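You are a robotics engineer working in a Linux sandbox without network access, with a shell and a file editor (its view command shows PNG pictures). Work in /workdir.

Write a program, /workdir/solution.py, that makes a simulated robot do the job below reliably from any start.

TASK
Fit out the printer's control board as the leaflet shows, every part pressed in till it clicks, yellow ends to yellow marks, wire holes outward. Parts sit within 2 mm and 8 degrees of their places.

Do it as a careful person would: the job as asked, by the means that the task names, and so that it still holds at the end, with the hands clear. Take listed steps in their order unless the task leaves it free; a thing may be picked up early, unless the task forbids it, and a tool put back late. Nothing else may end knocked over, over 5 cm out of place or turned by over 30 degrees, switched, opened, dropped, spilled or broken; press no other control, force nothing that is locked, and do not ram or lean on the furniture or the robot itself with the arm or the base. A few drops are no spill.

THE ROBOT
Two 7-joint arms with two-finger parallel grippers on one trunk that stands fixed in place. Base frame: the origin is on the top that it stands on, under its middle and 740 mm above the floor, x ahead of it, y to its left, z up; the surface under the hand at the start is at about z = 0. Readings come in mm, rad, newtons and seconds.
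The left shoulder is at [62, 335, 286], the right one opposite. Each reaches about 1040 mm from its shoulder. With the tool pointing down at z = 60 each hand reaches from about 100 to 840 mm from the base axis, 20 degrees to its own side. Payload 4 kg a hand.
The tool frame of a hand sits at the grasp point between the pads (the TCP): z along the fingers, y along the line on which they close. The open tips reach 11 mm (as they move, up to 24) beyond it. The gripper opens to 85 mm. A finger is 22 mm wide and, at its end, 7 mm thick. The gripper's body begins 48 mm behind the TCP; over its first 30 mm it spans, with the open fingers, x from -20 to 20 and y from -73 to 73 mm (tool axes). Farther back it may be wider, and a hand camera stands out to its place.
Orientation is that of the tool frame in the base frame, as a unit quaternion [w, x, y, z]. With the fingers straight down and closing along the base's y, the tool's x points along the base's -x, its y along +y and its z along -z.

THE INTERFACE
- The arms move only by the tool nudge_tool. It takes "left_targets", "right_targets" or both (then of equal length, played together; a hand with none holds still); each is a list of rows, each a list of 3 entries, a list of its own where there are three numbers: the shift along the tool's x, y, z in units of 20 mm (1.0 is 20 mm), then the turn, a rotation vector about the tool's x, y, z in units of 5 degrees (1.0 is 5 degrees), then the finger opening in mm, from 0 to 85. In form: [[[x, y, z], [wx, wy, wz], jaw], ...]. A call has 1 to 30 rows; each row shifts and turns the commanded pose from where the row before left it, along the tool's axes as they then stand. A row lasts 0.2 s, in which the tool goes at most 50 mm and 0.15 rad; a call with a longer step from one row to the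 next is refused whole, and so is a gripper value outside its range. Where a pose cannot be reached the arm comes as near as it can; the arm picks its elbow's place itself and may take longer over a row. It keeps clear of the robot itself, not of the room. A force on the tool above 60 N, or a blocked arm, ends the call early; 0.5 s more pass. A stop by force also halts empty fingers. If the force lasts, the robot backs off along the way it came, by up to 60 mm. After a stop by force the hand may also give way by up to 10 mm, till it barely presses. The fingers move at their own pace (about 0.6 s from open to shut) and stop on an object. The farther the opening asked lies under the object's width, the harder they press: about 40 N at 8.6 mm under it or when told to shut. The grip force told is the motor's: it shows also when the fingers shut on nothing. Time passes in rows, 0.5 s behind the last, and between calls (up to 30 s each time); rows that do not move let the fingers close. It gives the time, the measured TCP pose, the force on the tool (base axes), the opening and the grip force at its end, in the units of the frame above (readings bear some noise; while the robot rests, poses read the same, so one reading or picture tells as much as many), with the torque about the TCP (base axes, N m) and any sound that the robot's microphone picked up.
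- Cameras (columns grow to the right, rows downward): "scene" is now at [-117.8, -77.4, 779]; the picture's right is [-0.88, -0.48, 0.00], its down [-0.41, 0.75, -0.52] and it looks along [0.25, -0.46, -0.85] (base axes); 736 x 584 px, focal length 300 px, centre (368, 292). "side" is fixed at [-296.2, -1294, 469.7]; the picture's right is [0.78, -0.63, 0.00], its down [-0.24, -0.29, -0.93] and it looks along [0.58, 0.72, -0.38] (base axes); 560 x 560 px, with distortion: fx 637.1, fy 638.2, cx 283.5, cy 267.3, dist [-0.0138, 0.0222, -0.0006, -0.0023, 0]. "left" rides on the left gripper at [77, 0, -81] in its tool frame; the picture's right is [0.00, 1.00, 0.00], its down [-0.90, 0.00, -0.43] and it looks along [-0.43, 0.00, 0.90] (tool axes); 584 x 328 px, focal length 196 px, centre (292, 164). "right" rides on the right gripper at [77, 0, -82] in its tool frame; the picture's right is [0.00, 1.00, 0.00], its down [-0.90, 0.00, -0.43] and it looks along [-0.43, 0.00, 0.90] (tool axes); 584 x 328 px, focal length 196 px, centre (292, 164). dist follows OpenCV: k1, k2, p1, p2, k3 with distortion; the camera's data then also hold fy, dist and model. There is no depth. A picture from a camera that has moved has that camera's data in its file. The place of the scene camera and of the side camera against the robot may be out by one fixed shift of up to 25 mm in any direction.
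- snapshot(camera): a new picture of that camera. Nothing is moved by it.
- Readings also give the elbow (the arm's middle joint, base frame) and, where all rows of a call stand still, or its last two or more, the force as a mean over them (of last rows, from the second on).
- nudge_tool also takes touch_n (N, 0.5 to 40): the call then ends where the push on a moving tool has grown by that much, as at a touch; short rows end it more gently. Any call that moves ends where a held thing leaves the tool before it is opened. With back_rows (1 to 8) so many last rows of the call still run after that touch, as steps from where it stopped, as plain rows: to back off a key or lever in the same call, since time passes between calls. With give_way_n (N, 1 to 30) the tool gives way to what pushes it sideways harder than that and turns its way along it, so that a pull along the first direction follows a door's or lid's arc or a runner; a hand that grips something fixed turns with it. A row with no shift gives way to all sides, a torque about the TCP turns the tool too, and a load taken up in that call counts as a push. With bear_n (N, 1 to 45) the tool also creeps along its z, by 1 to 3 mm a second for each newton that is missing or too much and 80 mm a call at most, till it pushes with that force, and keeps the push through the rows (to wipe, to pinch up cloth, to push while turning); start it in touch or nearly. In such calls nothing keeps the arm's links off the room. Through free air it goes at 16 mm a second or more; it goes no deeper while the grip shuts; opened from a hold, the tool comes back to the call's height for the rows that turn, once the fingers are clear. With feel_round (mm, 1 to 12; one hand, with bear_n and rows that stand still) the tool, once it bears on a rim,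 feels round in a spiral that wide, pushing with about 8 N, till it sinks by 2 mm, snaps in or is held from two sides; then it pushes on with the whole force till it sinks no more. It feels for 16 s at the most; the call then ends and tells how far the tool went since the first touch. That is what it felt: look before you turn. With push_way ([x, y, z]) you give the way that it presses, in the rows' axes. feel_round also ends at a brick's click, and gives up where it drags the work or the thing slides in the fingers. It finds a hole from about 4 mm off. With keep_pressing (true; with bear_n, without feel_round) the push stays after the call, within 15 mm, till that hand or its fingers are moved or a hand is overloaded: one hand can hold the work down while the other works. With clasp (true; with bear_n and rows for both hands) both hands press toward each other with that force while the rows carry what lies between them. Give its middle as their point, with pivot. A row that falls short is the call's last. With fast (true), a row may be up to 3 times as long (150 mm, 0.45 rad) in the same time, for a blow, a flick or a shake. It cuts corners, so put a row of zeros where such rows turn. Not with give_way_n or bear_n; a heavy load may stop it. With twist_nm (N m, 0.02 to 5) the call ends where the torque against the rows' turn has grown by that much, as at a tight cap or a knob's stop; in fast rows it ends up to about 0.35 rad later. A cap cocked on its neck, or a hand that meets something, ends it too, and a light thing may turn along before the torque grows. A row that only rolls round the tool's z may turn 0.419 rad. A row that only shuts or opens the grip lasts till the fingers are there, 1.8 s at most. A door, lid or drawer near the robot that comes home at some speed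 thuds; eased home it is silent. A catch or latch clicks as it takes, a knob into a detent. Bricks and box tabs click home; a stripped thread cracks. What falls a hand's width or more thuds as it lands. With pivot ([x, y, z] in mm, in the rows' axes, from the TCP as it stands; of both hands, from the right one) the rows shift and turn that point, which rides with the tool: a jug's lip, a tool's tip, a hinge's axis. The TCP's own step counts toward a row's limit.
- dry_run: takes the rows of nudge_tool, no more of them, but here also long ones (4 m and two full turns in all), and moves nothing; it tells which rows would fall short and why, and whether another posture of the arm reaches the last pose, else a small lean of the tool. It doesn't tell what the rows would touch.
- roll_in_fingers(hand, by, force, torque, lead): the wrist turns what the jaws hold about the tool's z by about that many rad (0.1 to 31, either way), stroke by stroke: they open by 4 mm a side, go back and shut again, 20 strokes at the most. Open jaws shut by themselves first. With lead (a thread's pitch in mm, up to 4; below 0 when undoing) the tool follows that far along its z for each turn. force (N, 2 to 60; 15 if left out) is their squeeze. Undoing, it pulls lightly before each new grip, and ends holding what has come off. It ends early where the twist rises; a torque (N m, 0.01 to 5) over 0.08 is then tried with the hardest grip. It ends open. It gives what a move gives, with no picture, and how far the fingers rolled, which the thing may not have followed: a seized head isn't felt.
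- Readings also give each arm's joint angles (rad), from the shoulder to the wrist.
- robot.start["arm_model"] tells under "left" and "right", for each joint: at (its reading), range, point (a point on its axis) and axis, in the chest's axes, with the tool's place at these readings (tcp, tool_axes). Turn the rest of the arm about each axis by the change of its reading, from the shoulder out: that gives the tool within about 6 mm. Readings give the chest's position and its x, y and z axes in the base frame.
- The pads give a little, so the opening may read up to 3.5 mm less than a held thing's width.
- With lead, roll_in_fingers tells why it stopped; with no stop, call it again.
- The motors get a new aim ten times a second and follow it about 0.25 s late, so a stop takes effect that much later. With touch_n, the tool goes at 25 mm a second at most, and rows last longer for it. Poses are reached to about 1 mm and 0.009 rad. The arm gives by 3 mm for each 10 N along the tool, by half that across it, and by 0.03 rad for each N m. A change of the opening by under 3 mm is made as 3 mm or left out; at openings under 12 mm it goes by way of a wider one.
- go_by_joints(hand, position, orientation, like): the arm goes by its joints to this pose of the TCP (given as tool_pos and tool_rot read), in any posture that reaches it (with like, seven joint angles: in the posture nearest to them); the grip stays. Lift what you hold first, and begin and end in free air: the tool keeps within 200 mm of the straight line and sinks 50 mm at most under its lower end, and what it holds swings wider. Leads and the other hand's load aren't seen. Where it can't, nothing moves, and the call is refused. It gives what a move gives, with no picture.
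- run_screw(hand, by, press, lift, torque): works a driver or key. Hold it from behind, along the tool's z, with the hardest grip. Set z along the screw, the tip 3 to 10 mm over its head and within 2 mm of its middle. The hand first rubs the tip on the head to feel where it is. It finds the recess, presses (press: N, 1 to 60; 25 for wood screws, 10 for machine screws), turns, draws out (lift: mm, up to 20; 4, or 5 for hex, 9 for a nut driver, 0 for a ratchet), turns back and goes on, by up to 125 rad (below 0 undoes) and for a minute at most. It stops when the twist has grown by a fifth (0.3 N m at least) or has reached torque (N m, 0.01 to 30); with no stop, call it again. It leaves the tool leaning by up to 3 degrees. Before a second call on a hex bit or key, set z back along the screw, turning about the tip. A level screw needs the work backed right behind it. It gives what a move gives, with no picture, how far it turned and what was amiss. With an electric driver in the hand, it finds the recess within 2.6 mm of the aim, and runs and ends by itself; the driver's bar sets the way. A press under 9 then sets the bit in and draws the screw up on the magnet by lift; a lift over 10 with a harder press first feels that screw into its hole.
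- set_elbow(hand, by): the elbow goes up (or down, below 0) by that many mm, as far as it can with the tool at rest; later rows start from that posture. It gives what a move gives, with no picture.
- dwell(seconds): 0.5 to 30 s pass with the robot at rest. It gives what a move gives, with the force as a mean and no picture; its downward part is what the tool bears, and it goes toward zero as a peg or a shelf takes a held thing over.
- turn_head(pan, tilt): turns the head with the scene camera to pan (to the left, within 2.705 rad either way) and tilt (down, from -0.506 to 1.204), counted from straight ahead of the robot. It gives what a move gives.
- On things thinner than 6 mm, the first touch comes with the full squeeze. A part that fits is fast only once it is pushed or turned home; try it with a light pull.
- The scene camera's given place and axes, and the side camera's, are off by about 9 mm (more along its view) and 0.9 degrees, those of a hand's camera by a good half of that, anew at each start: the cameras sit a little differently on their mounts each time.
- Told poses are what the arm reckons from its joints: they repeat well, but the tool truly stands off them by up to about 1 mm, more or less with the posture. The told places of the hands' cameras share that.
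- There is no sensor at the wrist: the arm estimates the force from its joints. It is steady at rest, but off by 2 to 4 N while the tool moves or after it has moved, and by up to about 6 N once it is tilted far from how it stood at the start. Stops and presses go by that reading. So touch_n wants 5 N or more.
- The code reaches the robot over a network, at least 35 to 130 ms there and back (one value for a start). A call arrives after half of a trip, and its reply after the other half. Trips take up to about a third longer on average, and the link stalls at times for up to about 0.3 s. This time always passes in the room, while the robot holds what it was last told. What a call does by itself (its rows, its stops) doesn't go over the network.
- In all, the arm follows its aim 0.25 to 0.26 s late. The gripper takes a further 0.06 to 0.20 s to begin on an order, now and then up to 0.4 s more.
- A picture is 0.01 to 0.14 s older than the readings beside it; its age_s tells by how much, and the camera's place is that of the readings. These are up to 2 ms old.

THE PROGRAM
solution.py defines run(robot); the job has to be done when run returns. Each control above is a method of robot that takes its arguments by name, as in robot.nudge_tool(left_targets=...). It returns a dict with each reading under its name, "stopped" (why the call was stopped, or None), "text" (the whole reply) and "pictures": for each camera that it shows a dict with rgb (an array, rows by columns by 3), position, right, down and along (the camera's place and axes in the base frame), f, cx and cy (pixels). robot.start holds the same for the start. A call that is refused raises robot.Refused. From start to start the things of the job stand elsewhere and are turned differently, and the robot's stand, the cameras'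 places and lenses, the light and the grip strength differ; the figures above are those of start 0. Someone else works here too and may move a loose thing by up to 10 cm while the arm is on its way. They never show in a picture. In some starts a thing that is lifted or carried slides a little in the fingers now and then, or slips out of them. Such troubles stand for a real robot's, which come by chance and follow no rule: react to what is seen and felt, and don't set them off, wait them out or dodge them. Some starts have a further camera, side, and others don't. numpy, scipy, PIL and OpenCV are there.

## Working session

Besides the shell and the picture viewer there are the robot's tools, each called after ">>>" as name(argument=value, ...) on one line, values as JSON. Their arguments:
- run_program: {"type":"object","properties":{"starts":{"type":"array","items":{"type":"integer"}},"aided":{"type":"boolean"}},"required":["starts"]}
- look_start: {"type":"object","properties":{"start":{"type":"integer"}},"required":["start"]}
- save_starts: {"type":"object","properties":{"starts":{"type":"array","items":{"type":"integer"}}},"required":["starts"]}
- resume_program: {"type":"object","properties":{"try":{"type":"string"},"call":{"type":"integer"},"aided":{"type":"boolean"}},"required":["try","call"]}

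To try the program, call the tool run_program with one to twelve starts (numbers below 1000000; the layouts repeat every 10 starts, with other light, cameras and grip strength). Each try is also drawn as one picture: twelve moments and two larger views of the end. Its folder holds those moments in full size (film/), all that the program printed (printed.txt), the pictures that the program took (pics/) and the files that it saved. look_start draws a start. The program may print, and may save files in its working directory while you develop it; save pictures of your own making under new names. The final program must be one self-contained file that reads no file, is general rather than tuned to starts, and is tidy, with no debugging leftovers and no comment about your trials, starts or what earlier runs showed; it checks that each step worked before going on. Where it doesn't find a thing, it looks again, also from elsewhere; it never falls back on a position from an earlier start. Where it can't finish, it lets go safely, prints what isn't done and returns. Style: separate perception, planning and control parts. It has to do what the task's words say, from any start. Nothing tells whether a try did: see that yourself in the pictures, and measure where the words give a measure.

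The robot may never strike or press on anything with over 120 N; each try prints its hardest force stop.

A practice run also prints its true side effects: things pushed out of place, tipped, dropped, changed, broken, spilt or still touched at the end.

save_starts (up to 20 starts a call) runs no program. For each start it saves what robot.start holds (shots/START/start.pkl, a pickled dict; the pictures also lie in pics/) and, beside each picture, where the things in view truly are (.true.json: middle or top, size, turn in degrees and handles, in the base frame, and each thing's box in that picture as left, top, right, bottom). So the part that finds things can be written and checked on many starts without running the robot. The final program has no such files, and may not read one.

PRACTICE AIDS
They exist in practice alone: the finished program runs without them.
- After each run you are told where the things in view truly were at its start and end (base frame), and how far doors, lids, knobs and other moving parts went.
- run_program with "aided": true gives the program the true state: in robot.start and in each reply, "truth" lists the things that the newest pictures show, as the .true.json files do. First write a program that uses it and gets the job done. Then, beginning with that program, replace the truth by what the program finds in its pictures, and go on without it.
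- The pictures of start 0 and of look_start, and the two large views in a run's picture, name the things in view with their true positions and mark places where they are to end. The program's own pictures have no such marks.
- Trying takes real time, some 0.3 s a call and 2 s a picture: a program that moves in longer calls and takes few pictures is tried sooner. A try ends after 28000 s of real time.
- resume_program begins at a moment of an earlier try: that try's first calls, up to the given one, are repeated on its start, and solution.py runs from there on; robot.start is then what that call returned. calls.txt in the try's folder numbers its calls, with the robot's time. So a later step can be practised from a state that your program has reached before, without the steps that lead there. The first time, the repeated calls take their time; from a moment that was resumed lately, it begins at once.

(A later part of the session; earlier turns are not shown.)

View /workdir/pics/m.png

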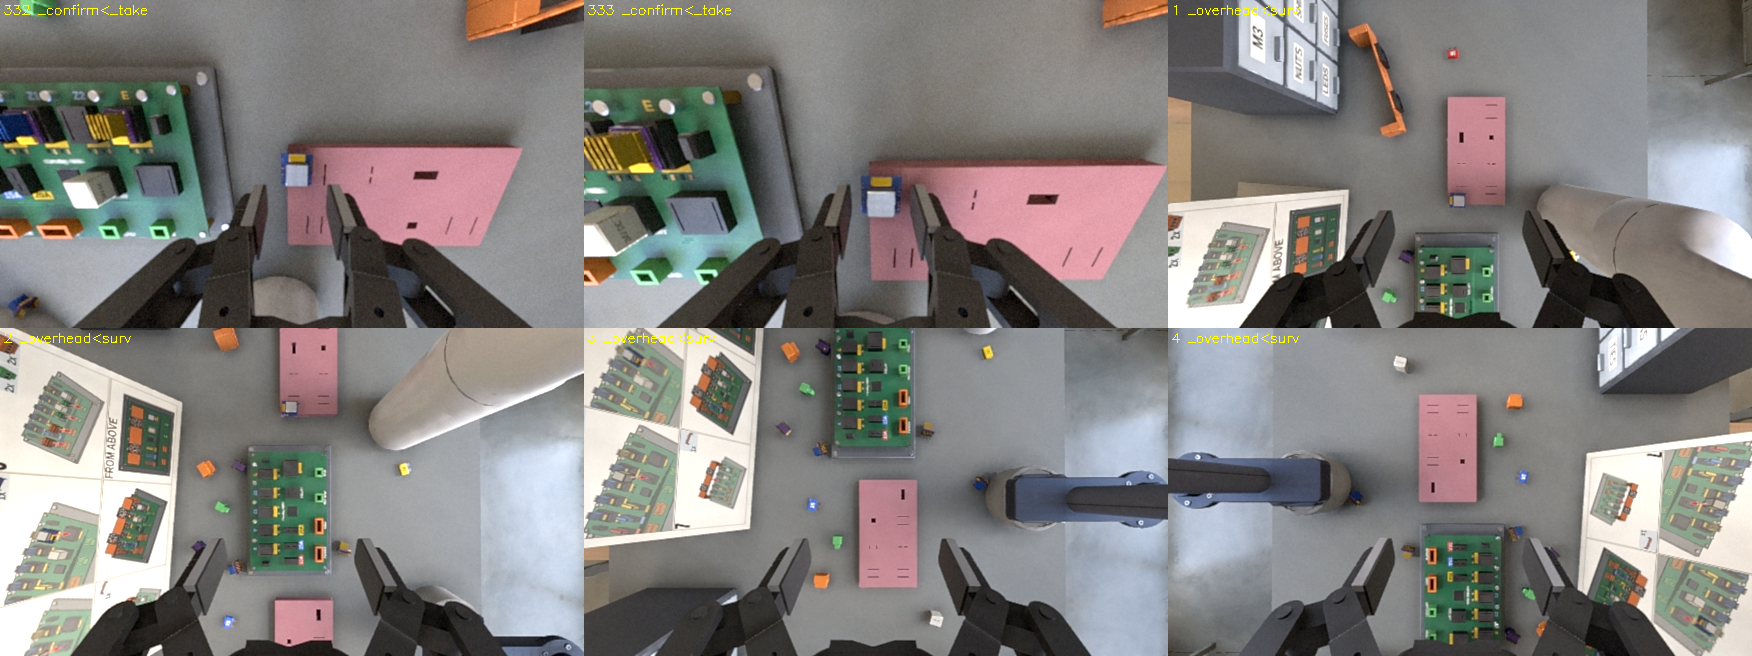

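```bash
cd /workdir; for s in 20 21 22 23 29; do f=runs/019_start$s/log.txt; for n in $(grep -n 'did not click' $f | cut -d: -f1); do echo "== $s:$n"; m=$(head -$n $f | grep -n ' MOVE' | tail -1 | cut -d: -f1); sed -n "$m,${n}p" $f | grep "MOVE\|HAND\|PRESS\|depth\|BOARD" | sed 's/  */ /g;s/TRUE [a-z -]* d/T/' | cut -c1-130 | uniq | head -11; done; done; grep -c "snap" runs/019_*/log.txt | head -3;  grep -h "final" runs/019_*/log.txt | wc -l
```

```text
== 20:934
 MOVE d104_plan RADIO radio module [ 45.4 -510.2 7.9] right h1 tilt 24>24 cost 2.8 [4. 4.] SEAT 0.5s pad [ 3.8 0. 26.1]
 HAND d107_hand 136 [ 0.2 -0.1 0.3 0.2 0.9 -0.2] expl 0.77 0.1s T[0.4 0.2 0. ] yaw-89.0 tilt1
 BOARD 137 [-0.2 -0.1 -0.1 0. -0. 0. ] 0.3s
 BOARD 138 [-0.5 -0.1 -0.1 0. -0. -0.1] 0.6s
 depth -1.7 at [ 0.1 -0.2 7.7 -0.1 -0.1 -0.1]
 PRESS [ 0.9 0.3 -4.3] 0.3deg None None
 depth 2.6 at [ 0.9 -0.1 3.4 -0.3 0. -0. ]
 PRESS [ 1.7 0. -4.9] 0.1deg None None
 HAND d108_hand 139 [-0.9 -0.1 -0.4 0.1 -0.4 -0.1] expl 0.61 0.2s T[0.7 1. 4.5] yaw140.0 tilt12
== 20:1003
 MOVE d111_plan RADIO radio module [ 47.2 -508. 7.9] right h1 tilt 24>24 cost 2.9 [4. 4.] SEAT 0.3s pad [-3.8 0. 26.1]
 HAND d114_hand 146 [ 0.3 0.1 0.4 -0.2 1.1 0.2] expl 0.80 0.2s T[-0.3 0.1 -0.4] yaw-90.0 tilt1
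 BOARD 147 [-0.5 -0. -0.1 -0.2 -0.1 0. ] 0.3s
 BOARD 148 [-0.3 0.2 -0.1 -0.1 -0. 0. ] 0.4s
 depth -1.4 at [ 0. -0.3 7.4 -0.1 -0. -0.2]
 PRESS [ 0.2 0.2 -3.8] 0.3deg None None
 depth 2.4 at [ 0.2 -0.2 3.6 -0.3 -0. -0.1]
 PRESS [ 1.3 0. -5.3] 0.4deg None None
 HAND d115_hand 149 [-0.3 0.1 -0.3 -0. -1.4 -0.1] expl 0.72 0.2s T[0.3 0.7 4.1] yaw141.0 tilt10
== 21:155
 MOVE d005_plan X stepper driver [ 217.9 -186. 7.4] left h0 tilt 60>40 cost 5.8 [3.3 4. ] SEAT 2.2s pad [-4.6 0. 26.9]
 HAND d010_hand 24 [0.4 0.7 0.5 0.1 0.2 0. ] expl 0.86 0.3s T[-0.5 0.5 0.2] yaw-93.0 tilt40
 BOARD 25 [-1.4 0.7 -0.5 0.1 -0. -0.1] 0.4s
 BOARD 26 [-1.6 0.7 -0.4 0.1 -0.1 -0.1] 0.5s
 depth -1.6 at [-0.5 0.1 7.6 -0.2 0.1 0.1]
 PRESS [ 0.2 0.3 -2.9] 0.7deg None None
 depth 1.0 at [-0.3 0.1 5. -0.9 -0. -0.2]
 PRESS [ 0.1 0.5 -2.1] 1.4deg None None
 depth 3.2 at [ 0.4 0.6 2.8 -0.8 -0.3 1.2]
 PRESS [-0.2 -0.4 -1.3] 2.0deg None None
 HAND d011_hand 27 [-2. 0.3 -1.1 0. -2.5 -0.1] expl 0.73 0.3s T[ 2.4 2.8 -0.3] yaw-98.0 tilt98
== 21:995
 MOVE d127_plan RELAY relay [ 349.3 -495.8 7.7] left h0 tilt 34>56 cost 3.6 [2.6 2.2] SEAT 0.1s pad [-2.6 -0. 26. ]
 HAND d130_hand 155 [-0.3 0. 0.3 -0.1 -4. -0. ] expl 0.55 0.2s T[ 0.8 -0.7 0.1] yaw90.0 tilt0
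 BOARD 156 [-0.3 0.1 0.1 0.1 -0.1 0.2] 0.5s
 BOARD 157 [-0.3 0.2 -0.2 -0.1 -0.1 0.1] 0.4s
 depth -1.8 at [-0.8 -0.1 7.8 -0. -0.1 -0.2]
 PRESS [ 0.4 0. -2.7] 1.5deg None None
 depth 0.4 at [-0.4 -0.7 5.6 -1.5 -0.1 -0.3]
 PRESS [-0.1 3.1 -3.9] 2.9deg None stopped in row 4 (left hand): it sank and bears again, or is held from two sides; the commanded
 depth 3.2 at [-0.5 1.2 2.8 -4.4 0.1 0.1]
 PRESS [-0.4 0.6 -2.2] 2.1deg None None
== 21:1110
 MOVE d134_plan RELAY relay [ 349.2 -496.5 7.8] left h0 tilt 38>52 cost 3.7 [2.6 2.2] SEAT 0.1s pad [ 1.8 0. 26.4]
 HAND d137_hand 174 [-0.4 -0.5 -0.1 0.1 0.5 -0.2] expl 0.02 0.2s T[ 0.4 -0.1 0.2] yaw89.0 tilt50
 HAND d138_hand 175 [-0.4 -0.4 -0.4 0.1 0.3 -0.2] expl 0.10 0.2s T[0.4 0.3 0.3] yaw90.0 tilt27
 HAND d139_hand 176 [ 0. -0.4 -0.4 -0.1 0.3 -0.1] expl 0.07 0.2s T[-0.4 -0. 0.7] yaw89.0 tilt50
 HAND d140_hand 177 [-0.1 -0. -0.3 -0.1 -0. 0.1] expl 0.00 0.2s T[-0.3 -0.7 0.3] yaw89.0 tilt27
 BOARD 178 [-1.4 0.8 -0.3 0.1 0. -0.1] 1.1s
 BOARD 179 [-1.6 0.8 -0.3 0. 0. -0.1] 1.0s
 depth -2.0 at [-0.1 -0. 8. 0. -0. 0. ]
 PRESS [ 0.5 0.1 -3.9] 0.9deg None None
 depth 1.5 at [ 0.5 -0.3 4.5 -0.9 -0. 0. ]
 PRESS [ 0.1 7.1 -4.8] 0.7deg None None
== 22:1601
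 MOVE d109_plan RELAY relay [ 331.9 -115.2 7.8] right h0 tilt 42>48 cost 2.2 [2.2 2.4] SEAT 0.2s pad [ 1.4 0. 26.4]
 HAND d112_hand 307 [-0.4 0.2 0. -0.1 0.4 -0.1] expl 0.66 0.2s T[ 0.4 -0.4 -0.3] yaw55.0 tilt26
 BOARD 308 [-0. -0.4 0.5 0. -0. 0.1] 0.7s
 BOARD 309 [-0.2 -0.3 0.5 0.1 -0. 0. ] 1.0s
 depth -2.7 at [ 0.3 -0. 8.7 -0.2 0.1 -0.1]
 PRESS [-0.1 0.5 -2.2] 0.5deg None None
 depth -0.7 at [ 0.3 0.3 6.7 -0.6 -0.1 0. ]
 PRESS [ 2.1 0.6 -0.5] 3.6deg None None
 depth 0.2 at [ 0.5 1.5 5.8 0.7 2.7 -1.8]
== 22:2187
 MOVE d169_plan FANS fan bridge [ 333. -498.9 19.3] right h0 tilt 28>28 cost 1.5 [4. 4.] SEAT 0.5s pad [-0.2 0. 16. ]
 BOARD 398 [-1.4 0.8 0.1 0. -0.2 0.5] 0.5s
 BOARD 399 [-1.8 0.6 -0.4 -0. -0.2 0.5] 0.6s
 depth -2.9 at [-0.9 0. 11.9 -0.1 0.3 0. ]
 PRESS [-0.1 -1.1 -4.2] 0.2deg None None
 depth 1.3 at [-0.9 1.1 7.7 -0.1 0.5 0.1]
 PRESS [ 1.6 1.9 -7.2] 4.0deg None stopped in row 4 (right hand): it sank and bears again, or is held from two sides; the commande
 depth 7.9 at [-1.5 2.1 1.1 3.7 -0.6 -0.7]
 HAND d172_hand 400 [-0.6 -0.1 0.6 1. -2.7 0.4] expl 0.40 0.8s T[-0.3 0.1 1.1] yaw-90.0 tilt4
== 23:1169
 MOVE d126_plan FAN narrow terminal block [385.9 6.6 6. ] right h0 tilt 22>68 cost 3.3 [2.4 4. ] SEAT 0.1s pad [ 2.2 0. 22.9]
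 HAND d129_hand 163 [-0.2 0.3 0. -0. -0.2 0. ] expl 0.82 0.1s T[ 0.7 0.3 -0.3] yaw-90.0 tilt0
 BOARD 164 [ 0.2 0.8 0.2 0.1 -0.1 0.1] 0.4s
 BOARD 165 [ 0. 1. 0.3 0.1 -0.1 0.1] 0.6s
 depth -3.1 at [-0.2 0.3 11.1 0.2 -0. 0.1]
 PRESS [-0.1 -0.3 -0.5] 0.9deg None None
 depth -3.0 at [-0.3 0.2 11. 1.1 -0.1 0.1]
 HAND d130_hand 166 [-0.3 0.1 0. -0.1 -0.1 -0.1] expl 0.86 0.2s T[-0.2 -3. -1.5] yaw141.0 tilt90
== 29:360
 MOVE d036_plan Z2 stepper driver [ 45.3 -499.4 7.3] right h0 tilt 64>36 cost 3.5 [2.4 4. ] SEAT 0.1s pad [-4.2 0. 26.5]
 HAND d039_hand 56 [ 0.9 -0.3 2.1 0.3 -8.5 -0.4] expl 0.91 0.2s T[2.3 3.2 0.1] yaw-125.0 tilt5
 BOARD 57 [ 0.1 -0.4 0.5 0.1 0. -0.1] 0.2s
 BOARD 58 [ 0.2 -0.5 0.2 0. 0. -0.1] 0.3s
 depth -1.6 at [ 0.7 0.3 7.6 0. -0.1 -0.1]
 PRESS [-1.5 0.3 -4.2] 0.4deg None None
 depth 2.5 at [-0.9 0.4 3.5 -0.3 0.1 -0.2]
 PRESS [-0.5 -2.7 -3.1] 0.6deg None None
== 29:578
 MOVE d058_plan Z2 stepper driver [380.3 -69.6 7.3] right h0 tilt 56>44 cost 3.4 [2.6 3.8] SEAT 0.1s pad [-3. 0. 27.3]
 HAND d061_hand 90 [ 0.2 0.4 -0.1 -0.2 -1.2 0.3] expl 0.84 0.3s T[0.1 3.1 1.8] yaw-89.0 tilt9
 BOARD 91 [-0.1 -1.3 0.8 0.1 0. -0.2] 0.3s
 BOARD 92 [ 0.2 -1. 0.5 0.1 -0.1 -0.1] 0.3s
 depth -1.6 at [-0. 0.2 7.6 -0. -0.3 0.1]
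 PRESS [ 0.5 -0.4 -3.4] 0.4deg None None
 depth 1.7 at [ 0.5 -0.4 4.3 -0.5 -0.4 0.1]
 PRESS [-0.1 0.6 -5.6] 2.5deg None stopped in row 4 (right hand): it sank and bears again, or is held from two sides; the commande
 depth 8.1 at [ 0.1 1.4 -2.1 1.9 -0.2 -0.5]
 PRESS [ 0. 0.5 -0.6] 1.1deg None None
 HAND d062_hand 93 [-0.4 -0.1 -0.2 0.1 -2.4 -0.2] expl 0.89 0.2s T[-0.5 5.4 0.8] yaw-169.0 tilt90
== 29:677
 MOVE d070_plan Z1 stepper driver [ 355.9 -333.1 7.3] right h0 tilt 64>36 cost 3.2 [2.4 4. ] SEAT 0.1s pad [-4.2 0. 26.5]
 HAND d073_hand 104 [ 1.3 0. 1.1 -0.1 0.7 0.2] expl 0.83 0.2s T[-0. 2.9 -1.1] yaw-90.0 tilt16
 BOARD 105 [ 0.3 -1.1 0.6 0. 0.1 -0. ] 0.4s
 BOARD 106 [ 0.2 -1.1 0.3 0. 0. -0.2] 0.5s
 depth -1.4 at [0.4 0.1 7.4 0.2 0.1 0.3]
 PRESS [-1.6 0.2 -3.3] 0.4deg None None
 depth 1.8 at [-1.2 0.1 4.2 -0.2 0.2 0.2]
 PRESS [ 0.2 -0.2 -4. ] 1.0deg None None
 HAND d074_hand 107 [-1.4 0.2 -3.6 0.1 2.8 -0. ] expl 0.91 0.3s T[-4.4 -7.2 -1.2] yaw57.0 tilt101
== 29:773
 MOVE d081_plan Z1 stepper driver [ 355.2 -333.1 7.1] right h0 tilt 56>44 cost 5.9 [2.6 3.7] SEAT 1.0s pad [-3.4 0. 27.3]
 HAND d084_hand 120 [ 0.1 0.2 0.2 -0. -0.3 0.1] expl 0.90 0.2s T[-0. 3.2 1.7] yaw-90.0 tilt20
 BOARD 121 [ 0. -1.3 0.8 0. 0. -0.1] 0.4s
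 BOARD 122 [ 0.1 -1.2 0.5 0. -0. -0.1] 0.2s
 depth -1.3 at [ 0.2 -0.4 7.3 -0. -0.1 0.4]
 PRESS [-0.7 0.3 -3.3] 0.4deg None None
 depth 1.9 at [-0.5 -0.3 4.1 -0.4 -0.1 0.3]
 PRESS [ 0.1 -0.3 -1.5] 0.8deg None None
 HAND d085_hand 123 [-0.2 0.1 -0.2 0. 0.3 0. ] expl 0.90 0.2s T[-2. -3.3 -1.8] yaw60.0 tilt96
runs/019_start20/log.txt:30
runs/019_start21/log.txt:28
runs/019_start22/log.txt:28
134
```

```bash
cd /workdir; wc -l src/* dev/*.py; cat build.sh; ls
```

```text
    83 src/a_base.py
   115 src/b_shapes.py
   198 src/b_things.py
   243 src/c_fit.py
    71 src/d_camera.py
   213 src/e_scene.py
   348 src/e_things.py
   354 src/f_plan.py
   124 src/g_grasp.py
   403 src/g_moves.py
   101 src/g_views.py
   229 src/h_control.py
   299 src/i_scout.py
   347 src/j_work.py
    36 dev/ba0.py
    22 dev/bm.py
    55 dev/board_fit.py
    30 dev/board_fit2.py
    13 dev/cal1.py
    16 dev/cal2.py
     8 dev/cal3.py
    17 dev/crops.py
    22 dev/dimfit.py
     2 dev/e1.py
   158 dev/ex.py
     9 dev/exp_insert.py
    26 dev/extra.py
    24 dev/fm.py
    15 dev/fm2.py
    17 dev/fv.py
    16 dev/he0.py
    89 dev/hook.py
    20 dev/hs.py
    11 dev/hv.py
    18 dev/ins.py
    41 dev/load.py
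    85 dev/parts0.py
    25 dev/parts1.py
    27 dev/parts2.py
    26 dev/pv.py
    19 dev/rc.py
    21 dev/rv.py
    16 dev/sheet.py
    21 dev/slides.py
    35 dev/store.py
     4 dev/sub.py
    10 dev/sv.py
     9 dev/t1.py
     6 dev/t2.py
    15 dev/t3.py
    34 dev/t4.py
    15 dev/t5.py
    14 dev/t6.py
    10 dev/t_br.py
    18 dev/t_cal.py
    28 dev/t_comp.py
    15 dev/t_grasp.py
    17 dev/t_hand.py
    16 dev/t_hand2.py
    20 dev/t_hole.py
    18 dev/t_jit.py
    19 dev/t_mask.py
    13 dev/t_mount.py
    15 dev/t_mount2.py
    34 dev/t_moves.py
    10 dev/t_off.py
    12 dev/t_plan.py
    29 dev/t_press.py
    34 dev/t_rec.py
    27 dev/t_route.py
    16 dev/t_slide.py
    27 dev/t_stop.py
    13 dev/truth.py
     9 dev/vi.py
     8 dev/vs.py
   106 dev/xlib.py
  4689 total
#!/bin/bash
# build.sh [dev]
cd /workdir; cat src/*.py > solution.py
if [ "$1" = dev ]; then echo -e "\n\nexec(open('/workdir/dev/hook.py').read())" >> solution.py; fi
python3 -m py_compile solution.py && wc -l solution.py
__pycache__
build.sh
dev
kin0.py
listtruth.py
mont.py
pics
runs
shots
solution.py
src
start0
```

```bash
cd /workdir; cat src/a_base.py src/b_shapes.py src/b_things.py src/d_camera.py
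```

```text
"""Fits out the printer's control board: drivers, fuses, relay, radio, terminal blocks, fan bridge.

Parts of the program, in order: geometry, shapes of the things, perception, planning, control.
Lengths are in mm. A pose is a 4x4 matrix; a part's own z points up when it sits on the board.
"""
import contextlib
import functools
import itertools
from dataclasses import dataclass, field, replace

import cv2
import numpy as np
from scipy import ndimage
from scipy.optimize import least_squares
from scipy.spatial import ConvexHull
from scipy.spatial.transform import Rotation

# ======================================================================================
# Geometry
# ======================================================================================

EX, EY, EZ = np.eye(3)


def pose(rot=None, pos=(0, 0, 0)):
    out = np.eye(4)
    if rot is not None:
        out[:3, :3] = rot
    out[:3, 3] = pos
    return out


def shift(x, y=None, z=None):
    return pose(pos=x if y is None else (x, y, z))


def turn(axis, degrees):
    return pose(Rotation.from_rotvec(np.asarray(axis, float) * np.radians(degrees)).as_matrix())


def inverse(t):
    return pose(t[:3, :3].T, -t[:3, :3].T @ t[:3, 3])


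def apply(t, points):
    return np.asarray(points) @ t[:3, :3].T + t[:3, 3]


def twist(v):
    """The pose of a small motion: a shift, then a rotation vector."""
    return pose(Rotation.from_rotvec(v[3:]).as_matrix(), v[:3])


def untwist(t):
    return np.r_[t[:3, 3], Rotation.from_matrix(t[:3, :3]).as_rotvec()]


def apart(a, b):
    """Distance in mm and angle in degrees between two poses."""
    v = untwist(inverse(a) @ b)
    return np.linalg.norm(v[:3]), np.degrees(np.linalg.norm(v[3:]))


def blend(a, b, share):
    rot = Rotation.from_matrix(a[:3, :3].T @ b[:3, :3]).as_rotvec()
    return pose(a[:3, :3] @ Rotation.from_rotvec(rot * share).as_matrix(),
                a[:3, 3] + share * (b[:3, 3] - a[:3, 3]))


def straight(a, b, step=45.0):
    """Poses along the straight way from a to b, `step` mm or its like in turn apart."""
    mm, degrees = apart(a, b)
    count = int(max(mm, degrees * 5.6) / step) + 1
    return [blend(a, b, (i + 1) / count) for i in range(count)]


def unit(v):
    return v / np.linalg.norm(v)


def tool_pointing(azimuth, lean):
    """Tool with its camera on the side `azimuth`; lean > 0 tips the wrist toward the camera."""
    return turn(EZ, azimuth) @ turn(EY, lean) @ turn(EX, 180)


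# ======================================================================================
# Shapes of the things
# ======================================================================================

# Colour against the bench top's grey, least and most brightness, most white sheen.
PALETTE = {
    'any': ((1.0, 1.0, 1.0), 0.0, 3.0, 0.0),
    'pcb': ((0.42, 0.85, 0.55), 0.4, 1.4, 0.4),
    'black': ((0.5, 0.5, 0.5), 0.1, 1.5, 0.0),
    'hole': ((0.2, 0.2, 0.2), 0.1, 2.5, 0.0),
    'metal': ((1.4, 1.4, 1.4), 0.22, 2.0, 0.0),
    'white': ((1.8, 1.75, 1.65), 0.3, 1.8, 0.0),
    'print': ((1.2, 1.17, 1.1), 0.3, 2.2, 0.0),
    'yellow': ((1.8, 1.5, 0.3), 0.5, 1.3, 0.5),
    'gold': ((1.5, 1.1, 0.3), 0.3, 1.8, 0.4),
    'red': ((1.6, 0.3, 0.25), 0.5, 1.4, 0.6),
    'blue': ((0.35, 0.65, 1.5), 0.5, 1.4, 0.6),
    'navy': ((0.25, 0.5, 1.0), 0.25, 2.8, 0.3),
    'purple': ((0.65, 0.35, 0.95), 0.35, 1.4, 0.3),
    'orange': ((1.9, 1.0, 0.45), 0.4, 1.3, 0.4),
    'green': ((0.8, 1.55, 0.8), 0.35, 1.3, 0.4),
    'pink': ((1.6, 1.0, 1.15), 0.35, 1.3, 0.2),
    'pins': ((1.1, 0.9, 0.55), 0.25, 2.4, 0.4),
}
MATERIAL = {name: i for i, name in enumerate(PALETTE)}
COLOURS = np.array([v[0] for v in PALETTE.values()], np.float32)
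SHADES = np.array([v[1:] for v in PALETTE.values()], np.float32)
CORNER_BITS = np.array(list(itertools.product((0, 1), repeat=3)))
FACE_CORNERS = np.array([[0, 1, 3, 2], [4, 5, 7, 6], [0, 1, 5, 4], [2, 3, 7, 6], [0, 2, 6, 4], [1, 3, 7, 5]])


def nearest_shade(colours, materials, dim):
    """The nearest look that a material can take, lit or shaded and with some sheen; `dim` deepens the shade."""
    base, (least, most, sheen) = COLOURS[materials], np.moveaxis(SHADES[materials] * (dim, 1, 1), -1, 0)
    tint = base - base.mean(-1, keepdims=True)
    scale = np.clip((colours * tint).sum(-1) / ((tint ** 2).sum(-1) + 1e-6), least, most)
    white = np.clip(colours.mean(-1) - scale * base.mean(-1), 0, sheen)[..., None]
    scale = np.clip(((colours - white) * base).sum(-1) / (base ** 2).sum(-1), least, most)
    return scale[..., None] * base + white


@dataclass
class Box:
    """Middle in x and y, size in x and y, bottom and top. A box with a `face` is a print on it."""
    material: str
    x: float
    y: float
    dx: float
    dy: float
    z0: float
    z1: float
    bevel: float = 0.0
    taper: tuple = (0.0, 0.0, 0.0)
    face: int = None
    group: str = ''

    def hull(self, low, high):
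        """Corner points of the box with its bevels and its pointed lower end."""
        if not self.bevel and not any(self.taper):
            return None
        points = []
        for bits in CORNER_BITS:
            corner, inward = np.where(bits, high, low), 1 - 2 * bits
            cuts = (1 - np.eye(3)) * self.bevel
            if any(self.taper) and not bits[2]:
                cuts = np.array([[*self.taper[:2], 0], [self.bevel, 0, self.taper[2]], [0, self.bevel, self.taper[2]]])
            points.extend(corner + inward * cuts)
        return np.array(points)


def mark(material, x, y, dx, dy, z, group=''):
    return Box(material, x, y, dx, dy, z, z + 0.01, face=5, group=group)


class Shape:
    """A rigid thing made of boxes that can be painted back to front."""

    def __init__(self, boxes):
        self.boxes = boxes
        self.low = np.array([(b.x - b.dx / 2, b.y - b.dy / 2, b.z0) for b in boxes])
        self.high = np.array([(b.x + b.dx / 2, b.y + b.dy / 2, b.z1) for b in boxes])
        self.corners = np.where(CORNER_BITS, self.high[:, None], self.low[:, None])
        self.outline = np.where(CORNER_BITS, self.high.max(0), self.low.min(0))
        self.radius = np.linalg.norm(self.outline[-1] - self.outline[0]) / 2
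        self.hulls = [b.hull(low, high) for b, low, high in zip(boxes, self.low, self.high)]
        self.has_face = np.array([[b.face in (None, face) for face in range(6)] for b in boxes])
        self.material = [MATERIAL[b.material] for b in boxes]
        names = [b.material + b.group for b in boxes]
        self.group = [names.index(name) for name in names]
        self.tree = self._split(np.arange(len(boxes)))

    def _split(self, members):
        if len(members) == 1:
            return int(members[0])
        best = None
        for axis in range(3):
            order = members[np.argsort(self.low[members, axis] + self.high[members, axis])]
            below = np.maximum.accumulate(self.high[order, axis])[:-1]
            above = np.minimum.accumulate(self.low[order, axis][::-1])[::-1][1:]
            score = np.minimum(above - below + 1e-6, 0) - 1e-9 * np.abs(np.arange(len(below)) - len(below) / 2)
            i = int(score.argmax())
            if best is None or score[i] > best[0]:
                best = (score[i], axis, (above[i] + below[i]) / 2, order[:i + 1], order[i + 1:])
        return best[1], best[2], self._split(best[3]), self._split(best[4])

    def back_to_front(self, eye):
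        stack = [self.tree]
        while stack:
            node = stack.pop()
            if isinstance(node, int):
                yield node
            else:
                stack.extend(node[2:] if eye[node[0]] < node[1] else node[:1:-1])


def pin_rows(y, length=6.0):
    boxes = []
    for side in (-y, y):
        boxes += [Box('black', 0, side, 20.2, 2.4, 0, 2.5)]
        boxes += [Box('pins', (i - 3.5) * 2.54, side, 0.64, 0.64, -length, 0) for i in range(8)]
    return boxes


def driver_shape(colour):
    return Shape([Box('purple', 0, 0, 20.2, 15.2, 2.5, 4.1), Box(colour, 2, 0, 12.9, 11, 4.1, 16),
                  Box('yellow', -7.7, 0, 4.2, 10, 4.1, 6.3)] + pin_rows(6.35))


def radio_shape():
    return Shape([Box('navy', 0, 0, 25.7, 24.2, 2.5, 4.2), Box('metal', 2.3, 0, 17, 16, 4.2, 10.2, bevel=0.4),
                  Box('yellow', -10.6, 0, 4.4, 11.8, 4.2, 6.3)] + pin_rows(11))


def fuse_shape(colour):
    boxes = [Box(colour, 0, 0, 18.5, 4.3, 0, 11, bevel=0.3), Box(colour, 0, 0, 19, 5.6, 11, 13, bevel=0.3, group='cap')]
    for side in (-1, 1):
        boxes += [Box('metal', side * 4.6, 0, 5.2, 0.7, -6.5, 0, taper=(1, 0, 1)),
                  Box('any', 0, side * 2.155, 8, 0.01, 3, 8.5, face=2 + (side > 0))]
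    return Shape(boxes)


def relay_shape():
    boxes = [Box('white', 0, 0, 19, 15.6, 0, 16, bevel=0.8)]
    for side in (-1, 1):
        boxes += [Box('metal', side * 6, 0, 0.8, 6, -6, 0, taper=(0, 1, 1)),
                  Box('print', 0, side * 7.805, 12.2, 0.01, 7.9, 10.1, face=2 + (side > 0))]
    return Shape(boxes)


def terminal_shape(colour, poles):
    width = 5.08 * poles
    boxes = [Box(colour, 0, 0, 13.6, width + 2.1, 0, 14, bevel=0.7),
             Box(colour, 0, 0, 6.7, width - 2, -8, 0, taper=(0.9, 0.9, 1.5), group='tongue')]
    for y in (np.arange(poles) - (poles - 1) / 2) * 5.08:
        boxes += [mark('any', 0, y, 3.6, 3.6, 14), Box('hole', -6.805, y, 0.01, 3.2, 2.9, 7.7, face=0)]
    return Shape(boxes)


def bridge_shape():
    boxes = [Box('orange', 0, 0, 32, 176.4, 28.2, 31.1, bevel=0.4)]
    for side in (-1, 1):
        boxes += [Box('orange', 0, side * 82.2, 32, 12, 0, 28.2, group=f'leg{side}'),
                  Box('black', 0, side * 40, 30, 30, 31.1, 39, group=f'fan{side}'), mark('any', 0, side * 40, 26, 26, 39)]
    return Shape(boxes)


def board_shape():
    boxes = [Box('pcb', 0.2, 0, 123.5, 191.4, -1.6, 0), Box('any', -6.4, 0, 19, 19, 0, 1), mark('any', 8, 0, 6, 32, 0)]
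    for y in (-60, -30, 0, 30, 60):
        boxes += [Box('black', 35.6, y, 23.2, 17.9, 0, 8.5, group=f'driver{y}'), mark('yellow', 21.5, y, 4.3, 16.1, 0, str(y)),
                  mark('any', 16.5, y, 3.6, 18, 0), mark('any', 52, y, 7, 10, 0), Box('any', 55, y - 15, 7, 7, 0, 7)]
        boxes += [mark('hole', 35.9, y + side, 18.5, 0.95, 8.5) for side in (-6.35, 6.35)]
    boxes += [Box('black', -4.1, -70, 23.8, 26.9, 0, 8.5, group='radio'), mark('yellow', -18.5, -70, 4.3, 16, 0)]
    boxes += [mark('hole', -4.1, -70 + side, 18.6, 0.95, 8.5) for side in (-11, 11)]
    boxes += [Box('black', -6, -30, 21.9, 17.9, 0, 8, group='relay'), mark('any', -20.5, -30, 5, 18, 0)]
    boxes += [mark('hole', -6 + side, -30, 0.95, 6.2, 8) for side in (-6, 6)]
    for y, colour in ((30, 'yellow'), (54, 'blue'), (78, 'red')):
        boxes += [Box('black', -4.1, y, 21.6, 9, 0, 8.9, group=colour), mark(colour, -20.2, y, 6.5, 15.1, 0, 'label'),
                  mark('any', -20.2, y, 3, 10, 0.01)]
        boxes += [mark('hole', -4.1 + side, y, 5.3, 0.9, 8.9) for side in (-4.6, 4.6)]
    for y, colour, width in ((-62, 'green', 13.3), (-22, 'green', 13.3), (22, 'orange', 23.4), (66, 'orange', 23.4)):
        boxes += [Box(colour, -48, y, 12, width, 0, 10, group=str(y)), mark('hole', -48, y, 7.05, width - 5.1, 10, str(y)),
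                  mark('any', -58, y, 4, 22, 0)]
    for side in (-1, 1):
        boxes += [Box('black', 35.9, side * 84.1, 11.6, 6.5, 0, 9, group=f'post{side}')]
        boxes += [Box('any', x, side * 91, 6, 6, 0, 2) for x in (-58, 58)]
    return Shape(boxes)


BOARD = board_shape()
PLATE = Shape([Box('black', 0, 0, 150, 220, -25.6, -17.6)]
              + [Box('gold', x, y, 7, 7, -17.6, -1.6) for x in (-58, 58) for y in (-91, 91)])
HOLDER = Shape([Box('pink', 0, 0, 96, 180, 0, 13), mark('any', 0, 0, 80, 166, 13)])


@dataclass(eq=False)
class Handle:
    """A block of a part that the fingers can close on, along one of the part's axes."""
    axis: int
    low: tuple
    high: tuple

    def __post_init__(self):
        self.middle = (np.array(self.low) + self.high) / 2
        self.width = self.high[self.axis] - self.low[self.axis]


def handles(axes, half_x, half_y, z0, z1, x=0.0, y=0.0):
    return [Handle('xyz'.index(a), (x - half_x, y - half_y, z0), (x + half_x, y + half_y, z1)) for a in axes]


@dataclass(eq=False)
class Kind:
    """A sort of part. Its frame is that of its seat on the board; `travel` is how far it goes into it."""
    name: str
    shape: Shape
    colour: str
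    handles: list
    travel: float
    reversible: bool = False

    def __post_init__(self):
        shape = self.shape
        self.body = Shape([box for box in shape.boxes if box.z1 > 0])
        self.middle, self.pale = shape.outline.mean(0), self.colour == 'white'
        volumes = np.prod(shape.high - shape.low, axis=1)
        self.weight_at = volumes @ (shape.low + shape.high) / 2 / volumes.sum()
        points = np.vstack([corners if hull is None else hull for corners, hull, volume
                            in zip(shape.corners, shape.hulls, volumes) if volume > 1.5])
        self.hull = points[ConvexHull(points).vertices]
        self.rests, self.steady_rests = [], []
        for down in np.unique(ConvexHull(self.hull).equations[:, :3].round(3), axis=0):
            rest = self.set_down(pose(Rotation.align_vectors([-EZ], [down])[0].as_matrix()))
            steadiness = self._tipping_angle(rest)
            if steadiness > 6 and all(rest[2, :3] @ other[2, :3] < 0.996 for other in self.rests):
                self.rests.append(rest)
                self.steady_rests += [rest] * (steadiness > 20)

    def _tipping_angle(self, rest):
        points, weight = apply(rest, self.hull), apply(rest, self.weight_at)
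        foot = cv2.convexHull(points[points[:, 2] < 0.1, :2].astype(np.float32))
        return float(np.degrees(np.arctan2(cv2.pointPolygonTest(foot, weight[:2].tolist(), True), weight[2])))

    def set_down(self, at):
        """The pose moved so that the part's middle is over the origin and it touches z = 0."""
        at = pose(at[:3, :3])
        x, y, _ = apply(at, self.middle)
        return shift(-x, -y, -apply(at, self.hull)[:, 2].min()) @ at

    def balls(self):
        """The part as a few balls, in its own frame."""
        half = self.shape.outline[-1] - self.middle
        count = int(np.ceil(half[1] / 16))
        ys = (2 * np.arange(count) + 1 - count) * half[1] / count
        return np.array([(*(self.middle + y * EY), np.linalg.norm(half / (1, count, 1))) for y in ys])


def driver_kind(name, colour):
    return Kind(name, driver_shape(colour), colour, handles('xy', 6.45, 5.5, 4.1, 16, x=2) + handles('xy', 10.1, 7.6, 0, 4.1), 6)


def fuse_kind(name, colour):
    return Kind(name, fuse_shape(colour), colour, handles('x', 9.4, 2.15, 0, 13) + handles('y', 9.25, 2.5, 0, 13), 6.5, True)


def terminal_kind(name, colour, poles):
    return Kind(name, terminal_shape(colour, poles), colour, handles('xy', 6.8, 2.54 * poles + 1.05, 0, 14), 8)


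STEPPER = driver_kind('stepper driver', 'navy')
EXTRUDER = driver_kind('extruder driver', 'gold')
FUSE_20, FUSE_15, FUSE_10 = fuse_kind('20 A fuse', 'yellow'), fuse_kind('15 A fuse', 'blue'), fuse_kind('10 A fuse', 'red')
RELAY = Kind('relay', relay_shape(), 'white', handles('xy', 9.5, 7.8, 0, 16), 6, True)
RADIO = Kind('radio module', radio_shape(), 'navy', handles('xy', 8.5, 8, 4.2, 10.2, x=2.3) + handles('xy', 12.85, 12.2, 0, 4.2), 6)
NARROW = terminal_kind('narrow terminal block', 'green', 2)
WIDE = terminal_kind('wide terminal block', 'orange', 4)
BRIDGE = Kind('fan bridge', bridge_shape(), 'orange',
              handles('x', 16, 14, 28.2, 31.1) + handles('y', 16, 6, 0, 28, y=82.2) + handles('y', 16, 6, 0, 28, y=-82.2), 9, True)
TERMINALS = (NARROW, WIDE)
KINDS = (STEPPER, EXTRUDER, FUSE_20, FUSE_15, FUSE_10, RELAY, RADIO, NARROW, WIDE, BRIDGE)


@dataclass(eq=False)
class Seat:
    """A place on the board, and the step of the leaflet that fills it."""
    step: int
    label: str
    kind: Kind
    place: tuple

    @property
    def pose(self):
        return shift(self.place)


@functools.lru_cache(maxsize=8)
def board_with(seats):
    """The board's shape with the parts of these seats in them."""
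    return Shape(BOARD.boxes + [replace(box, x=box.x + x, y=box.y + y, z0=box.z0 + z, z1=box.z1 + z, group=box.group + seat.label)
                                for seat in seats for x, y, z in [seat.place] for box in seat.kind.body.boxes])


def leaflet_seats():
    seats = [Seat(2, label, STEPPER, (35.9, y, 8.5)) for label, y in (('X', 60), ('Y', 30), ('Z1', 0), ('Z2', -30))]
    seats += [Seat(2, 'E', EXTRUDER, (35.9, -60, 8.5))]
    seats += [Seat(3, label, kind, (-4.1, y, 8.9))
              for label, kind, y in (('20A', FUSE_20, 30), ('15A', FUSE_15, 54), ('10A', FUSE_10, 78))]
    seats += [Seat(4, 'RELAY', RELAY, (-6, -30, 8)), Seat(5, 'RADIO', RADIO, (-4.1, -70, 8.5))]
    seats += [Seat(6, label, kind, (-48, y, 10))
              for label, kind, y in (('FAN', NARROW, -62), ('HOT END', NARROW, -22), ('BED', WIDE, 22), ('POWER', WIDE, 66))]
    return seats + [Seat(7, 'FANS', BRIDGE, (35.9, 0, 0))]


CAMERA_MOUNT = shift(77, 0, -81.5) @ turn(EY, -25.5) @ turn(EZ, 90)
OPEN_ZONE = (-40, 330)


def tip_reach(gap):
    """How far the finger tips stand beyond the TCP; they swing on links of 57.5 mm."""
    return np.sqrt(57.5 ** 2 - (gap / 2 - 5.7) ** 2) - 33.0


def gripper_blocks(gap):
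    """Convex blocks, in the tool frame, that cover the gripper as its camera sees it. The pads come first."""
    y, z = gap / 2, tip_reach(gap)

    def prism(x, *outline):
        return np.array([(side * x, *corner) for side in (-1, 1) for corner in outline])
    finger = [prism(11, (y, z), (y + 7, z), (y + 7, z - 38), (y, z - 38)),
              prism(7.5, (y + 6, z - 3), (y + 10, z - 4), (y + 14, z - 25), (y + 19, z - 42), (y + 6, z - 52)),
              prism(13.5, (y + 2, z - 41), (y + 8, z - 34), (y + 28, z - 44), (y + 33, z - 50), (y + 4, z - 57)),
              prism(19.5, (y + 1, z - 44), (y + 8, z - 38), (y + 15, z - 45), (20, -84), (6, -80)),
              prism(8, (y + 21, z - 47), (y + 33, z - 45), (74 + y / 20, -72), (58, -95), (20, -80))]
    return [block * (1, side, 1) for block in finger for side in (1, -1)] + [prism(30, (-38, -62), (38, -62), (38, -90), (-38, -90))]


def clear_of_gripper(view, margin):
    """Mask of the pixels that the gripper leaves free."""
    hidden = np.zeros(view.rgb.shape[:2], np.uint8)
    for block in gripper_blocks(view.gap):
        cv2.fillConvexPoly(hidden, cv2.convexHull(np.rint(view.project(apply(view.tool, block))).astype(np.int32)), 1)
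    return 1 - cv2.dilate(hidden, np.ones((2 * margin + 1,) * 2, np.uint8)).astype(np.float32)


def in_open_zone(view):
    """Mask of the pixels that look at the strip before the robot where no furniture stands."""
    h, w = view.rgb.shape[:2]
    x = view.on_plane(np.dstack(np.meshgrid(np.arange(w), np.arange(h))), 0)[..., 0]
    return (x > OPEN_ZONE[0]) & (x < OPEN_ZONE[1])


def hide_balls(view, balls):
    """Takes what the balls cover out of the view's free pixels."""
    seen = apply(inverse(view.camera), balls[:, :3])
    for (u, v), at, radius in zip(view.project(balls[:, :3]), seen, balls[:, 3]):
        if at[2] > 1.2 * radius and np.linalg.norm(at[:2]) < 2.5 * at[2]:
            cv2.circle(view.free, (int(u), int(v)), int(view.f * radius * np.linalg.norm(at) / at[2] ** 2), 0, -1)


class HandCamera:
    """What has been found out about a hand's camera."""

    def __init__(self, hand):
        self.hand, self.mount, self.blur, self.grey = hand, CAMERA_MOUNT.copy(), 0.7, np.full(3, 105.0)
        self.calibrated = False

    def view(self, picture, tool, gap, robot_balls):
        """The picture with its colours taken against the bench top's grey."""
        view = View(np.float32(picture['rgb']), tool @ self.mount, picture['f'],
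                    np.array([picture['cx'], picture['cy']]) - 0.5, self.blur, tool, gap, self.hand)
        view.free = clear_of_gripper(view, 3)
        hide_balls(view, robot_balls)
        top = view.rgb[(view.free > 0) & in_open_zone(view) & (np.ptp(view.rgb, axis=-1) < 0.2 * view.rgb.max(-1))]
        if len(top) > 8000:
            self.grey = np.median(top, axis=0)
        view.rgb /= np.float32(self.grey)
        return view

    def revised(self, view):
        """An earlier view with the camera as it is known now."""
        view = replace(view, camera=view.tool @ self.mount, blur=self.blur)
        return replace(view, free=view.free * clear_of_gripper(view, 3))
```

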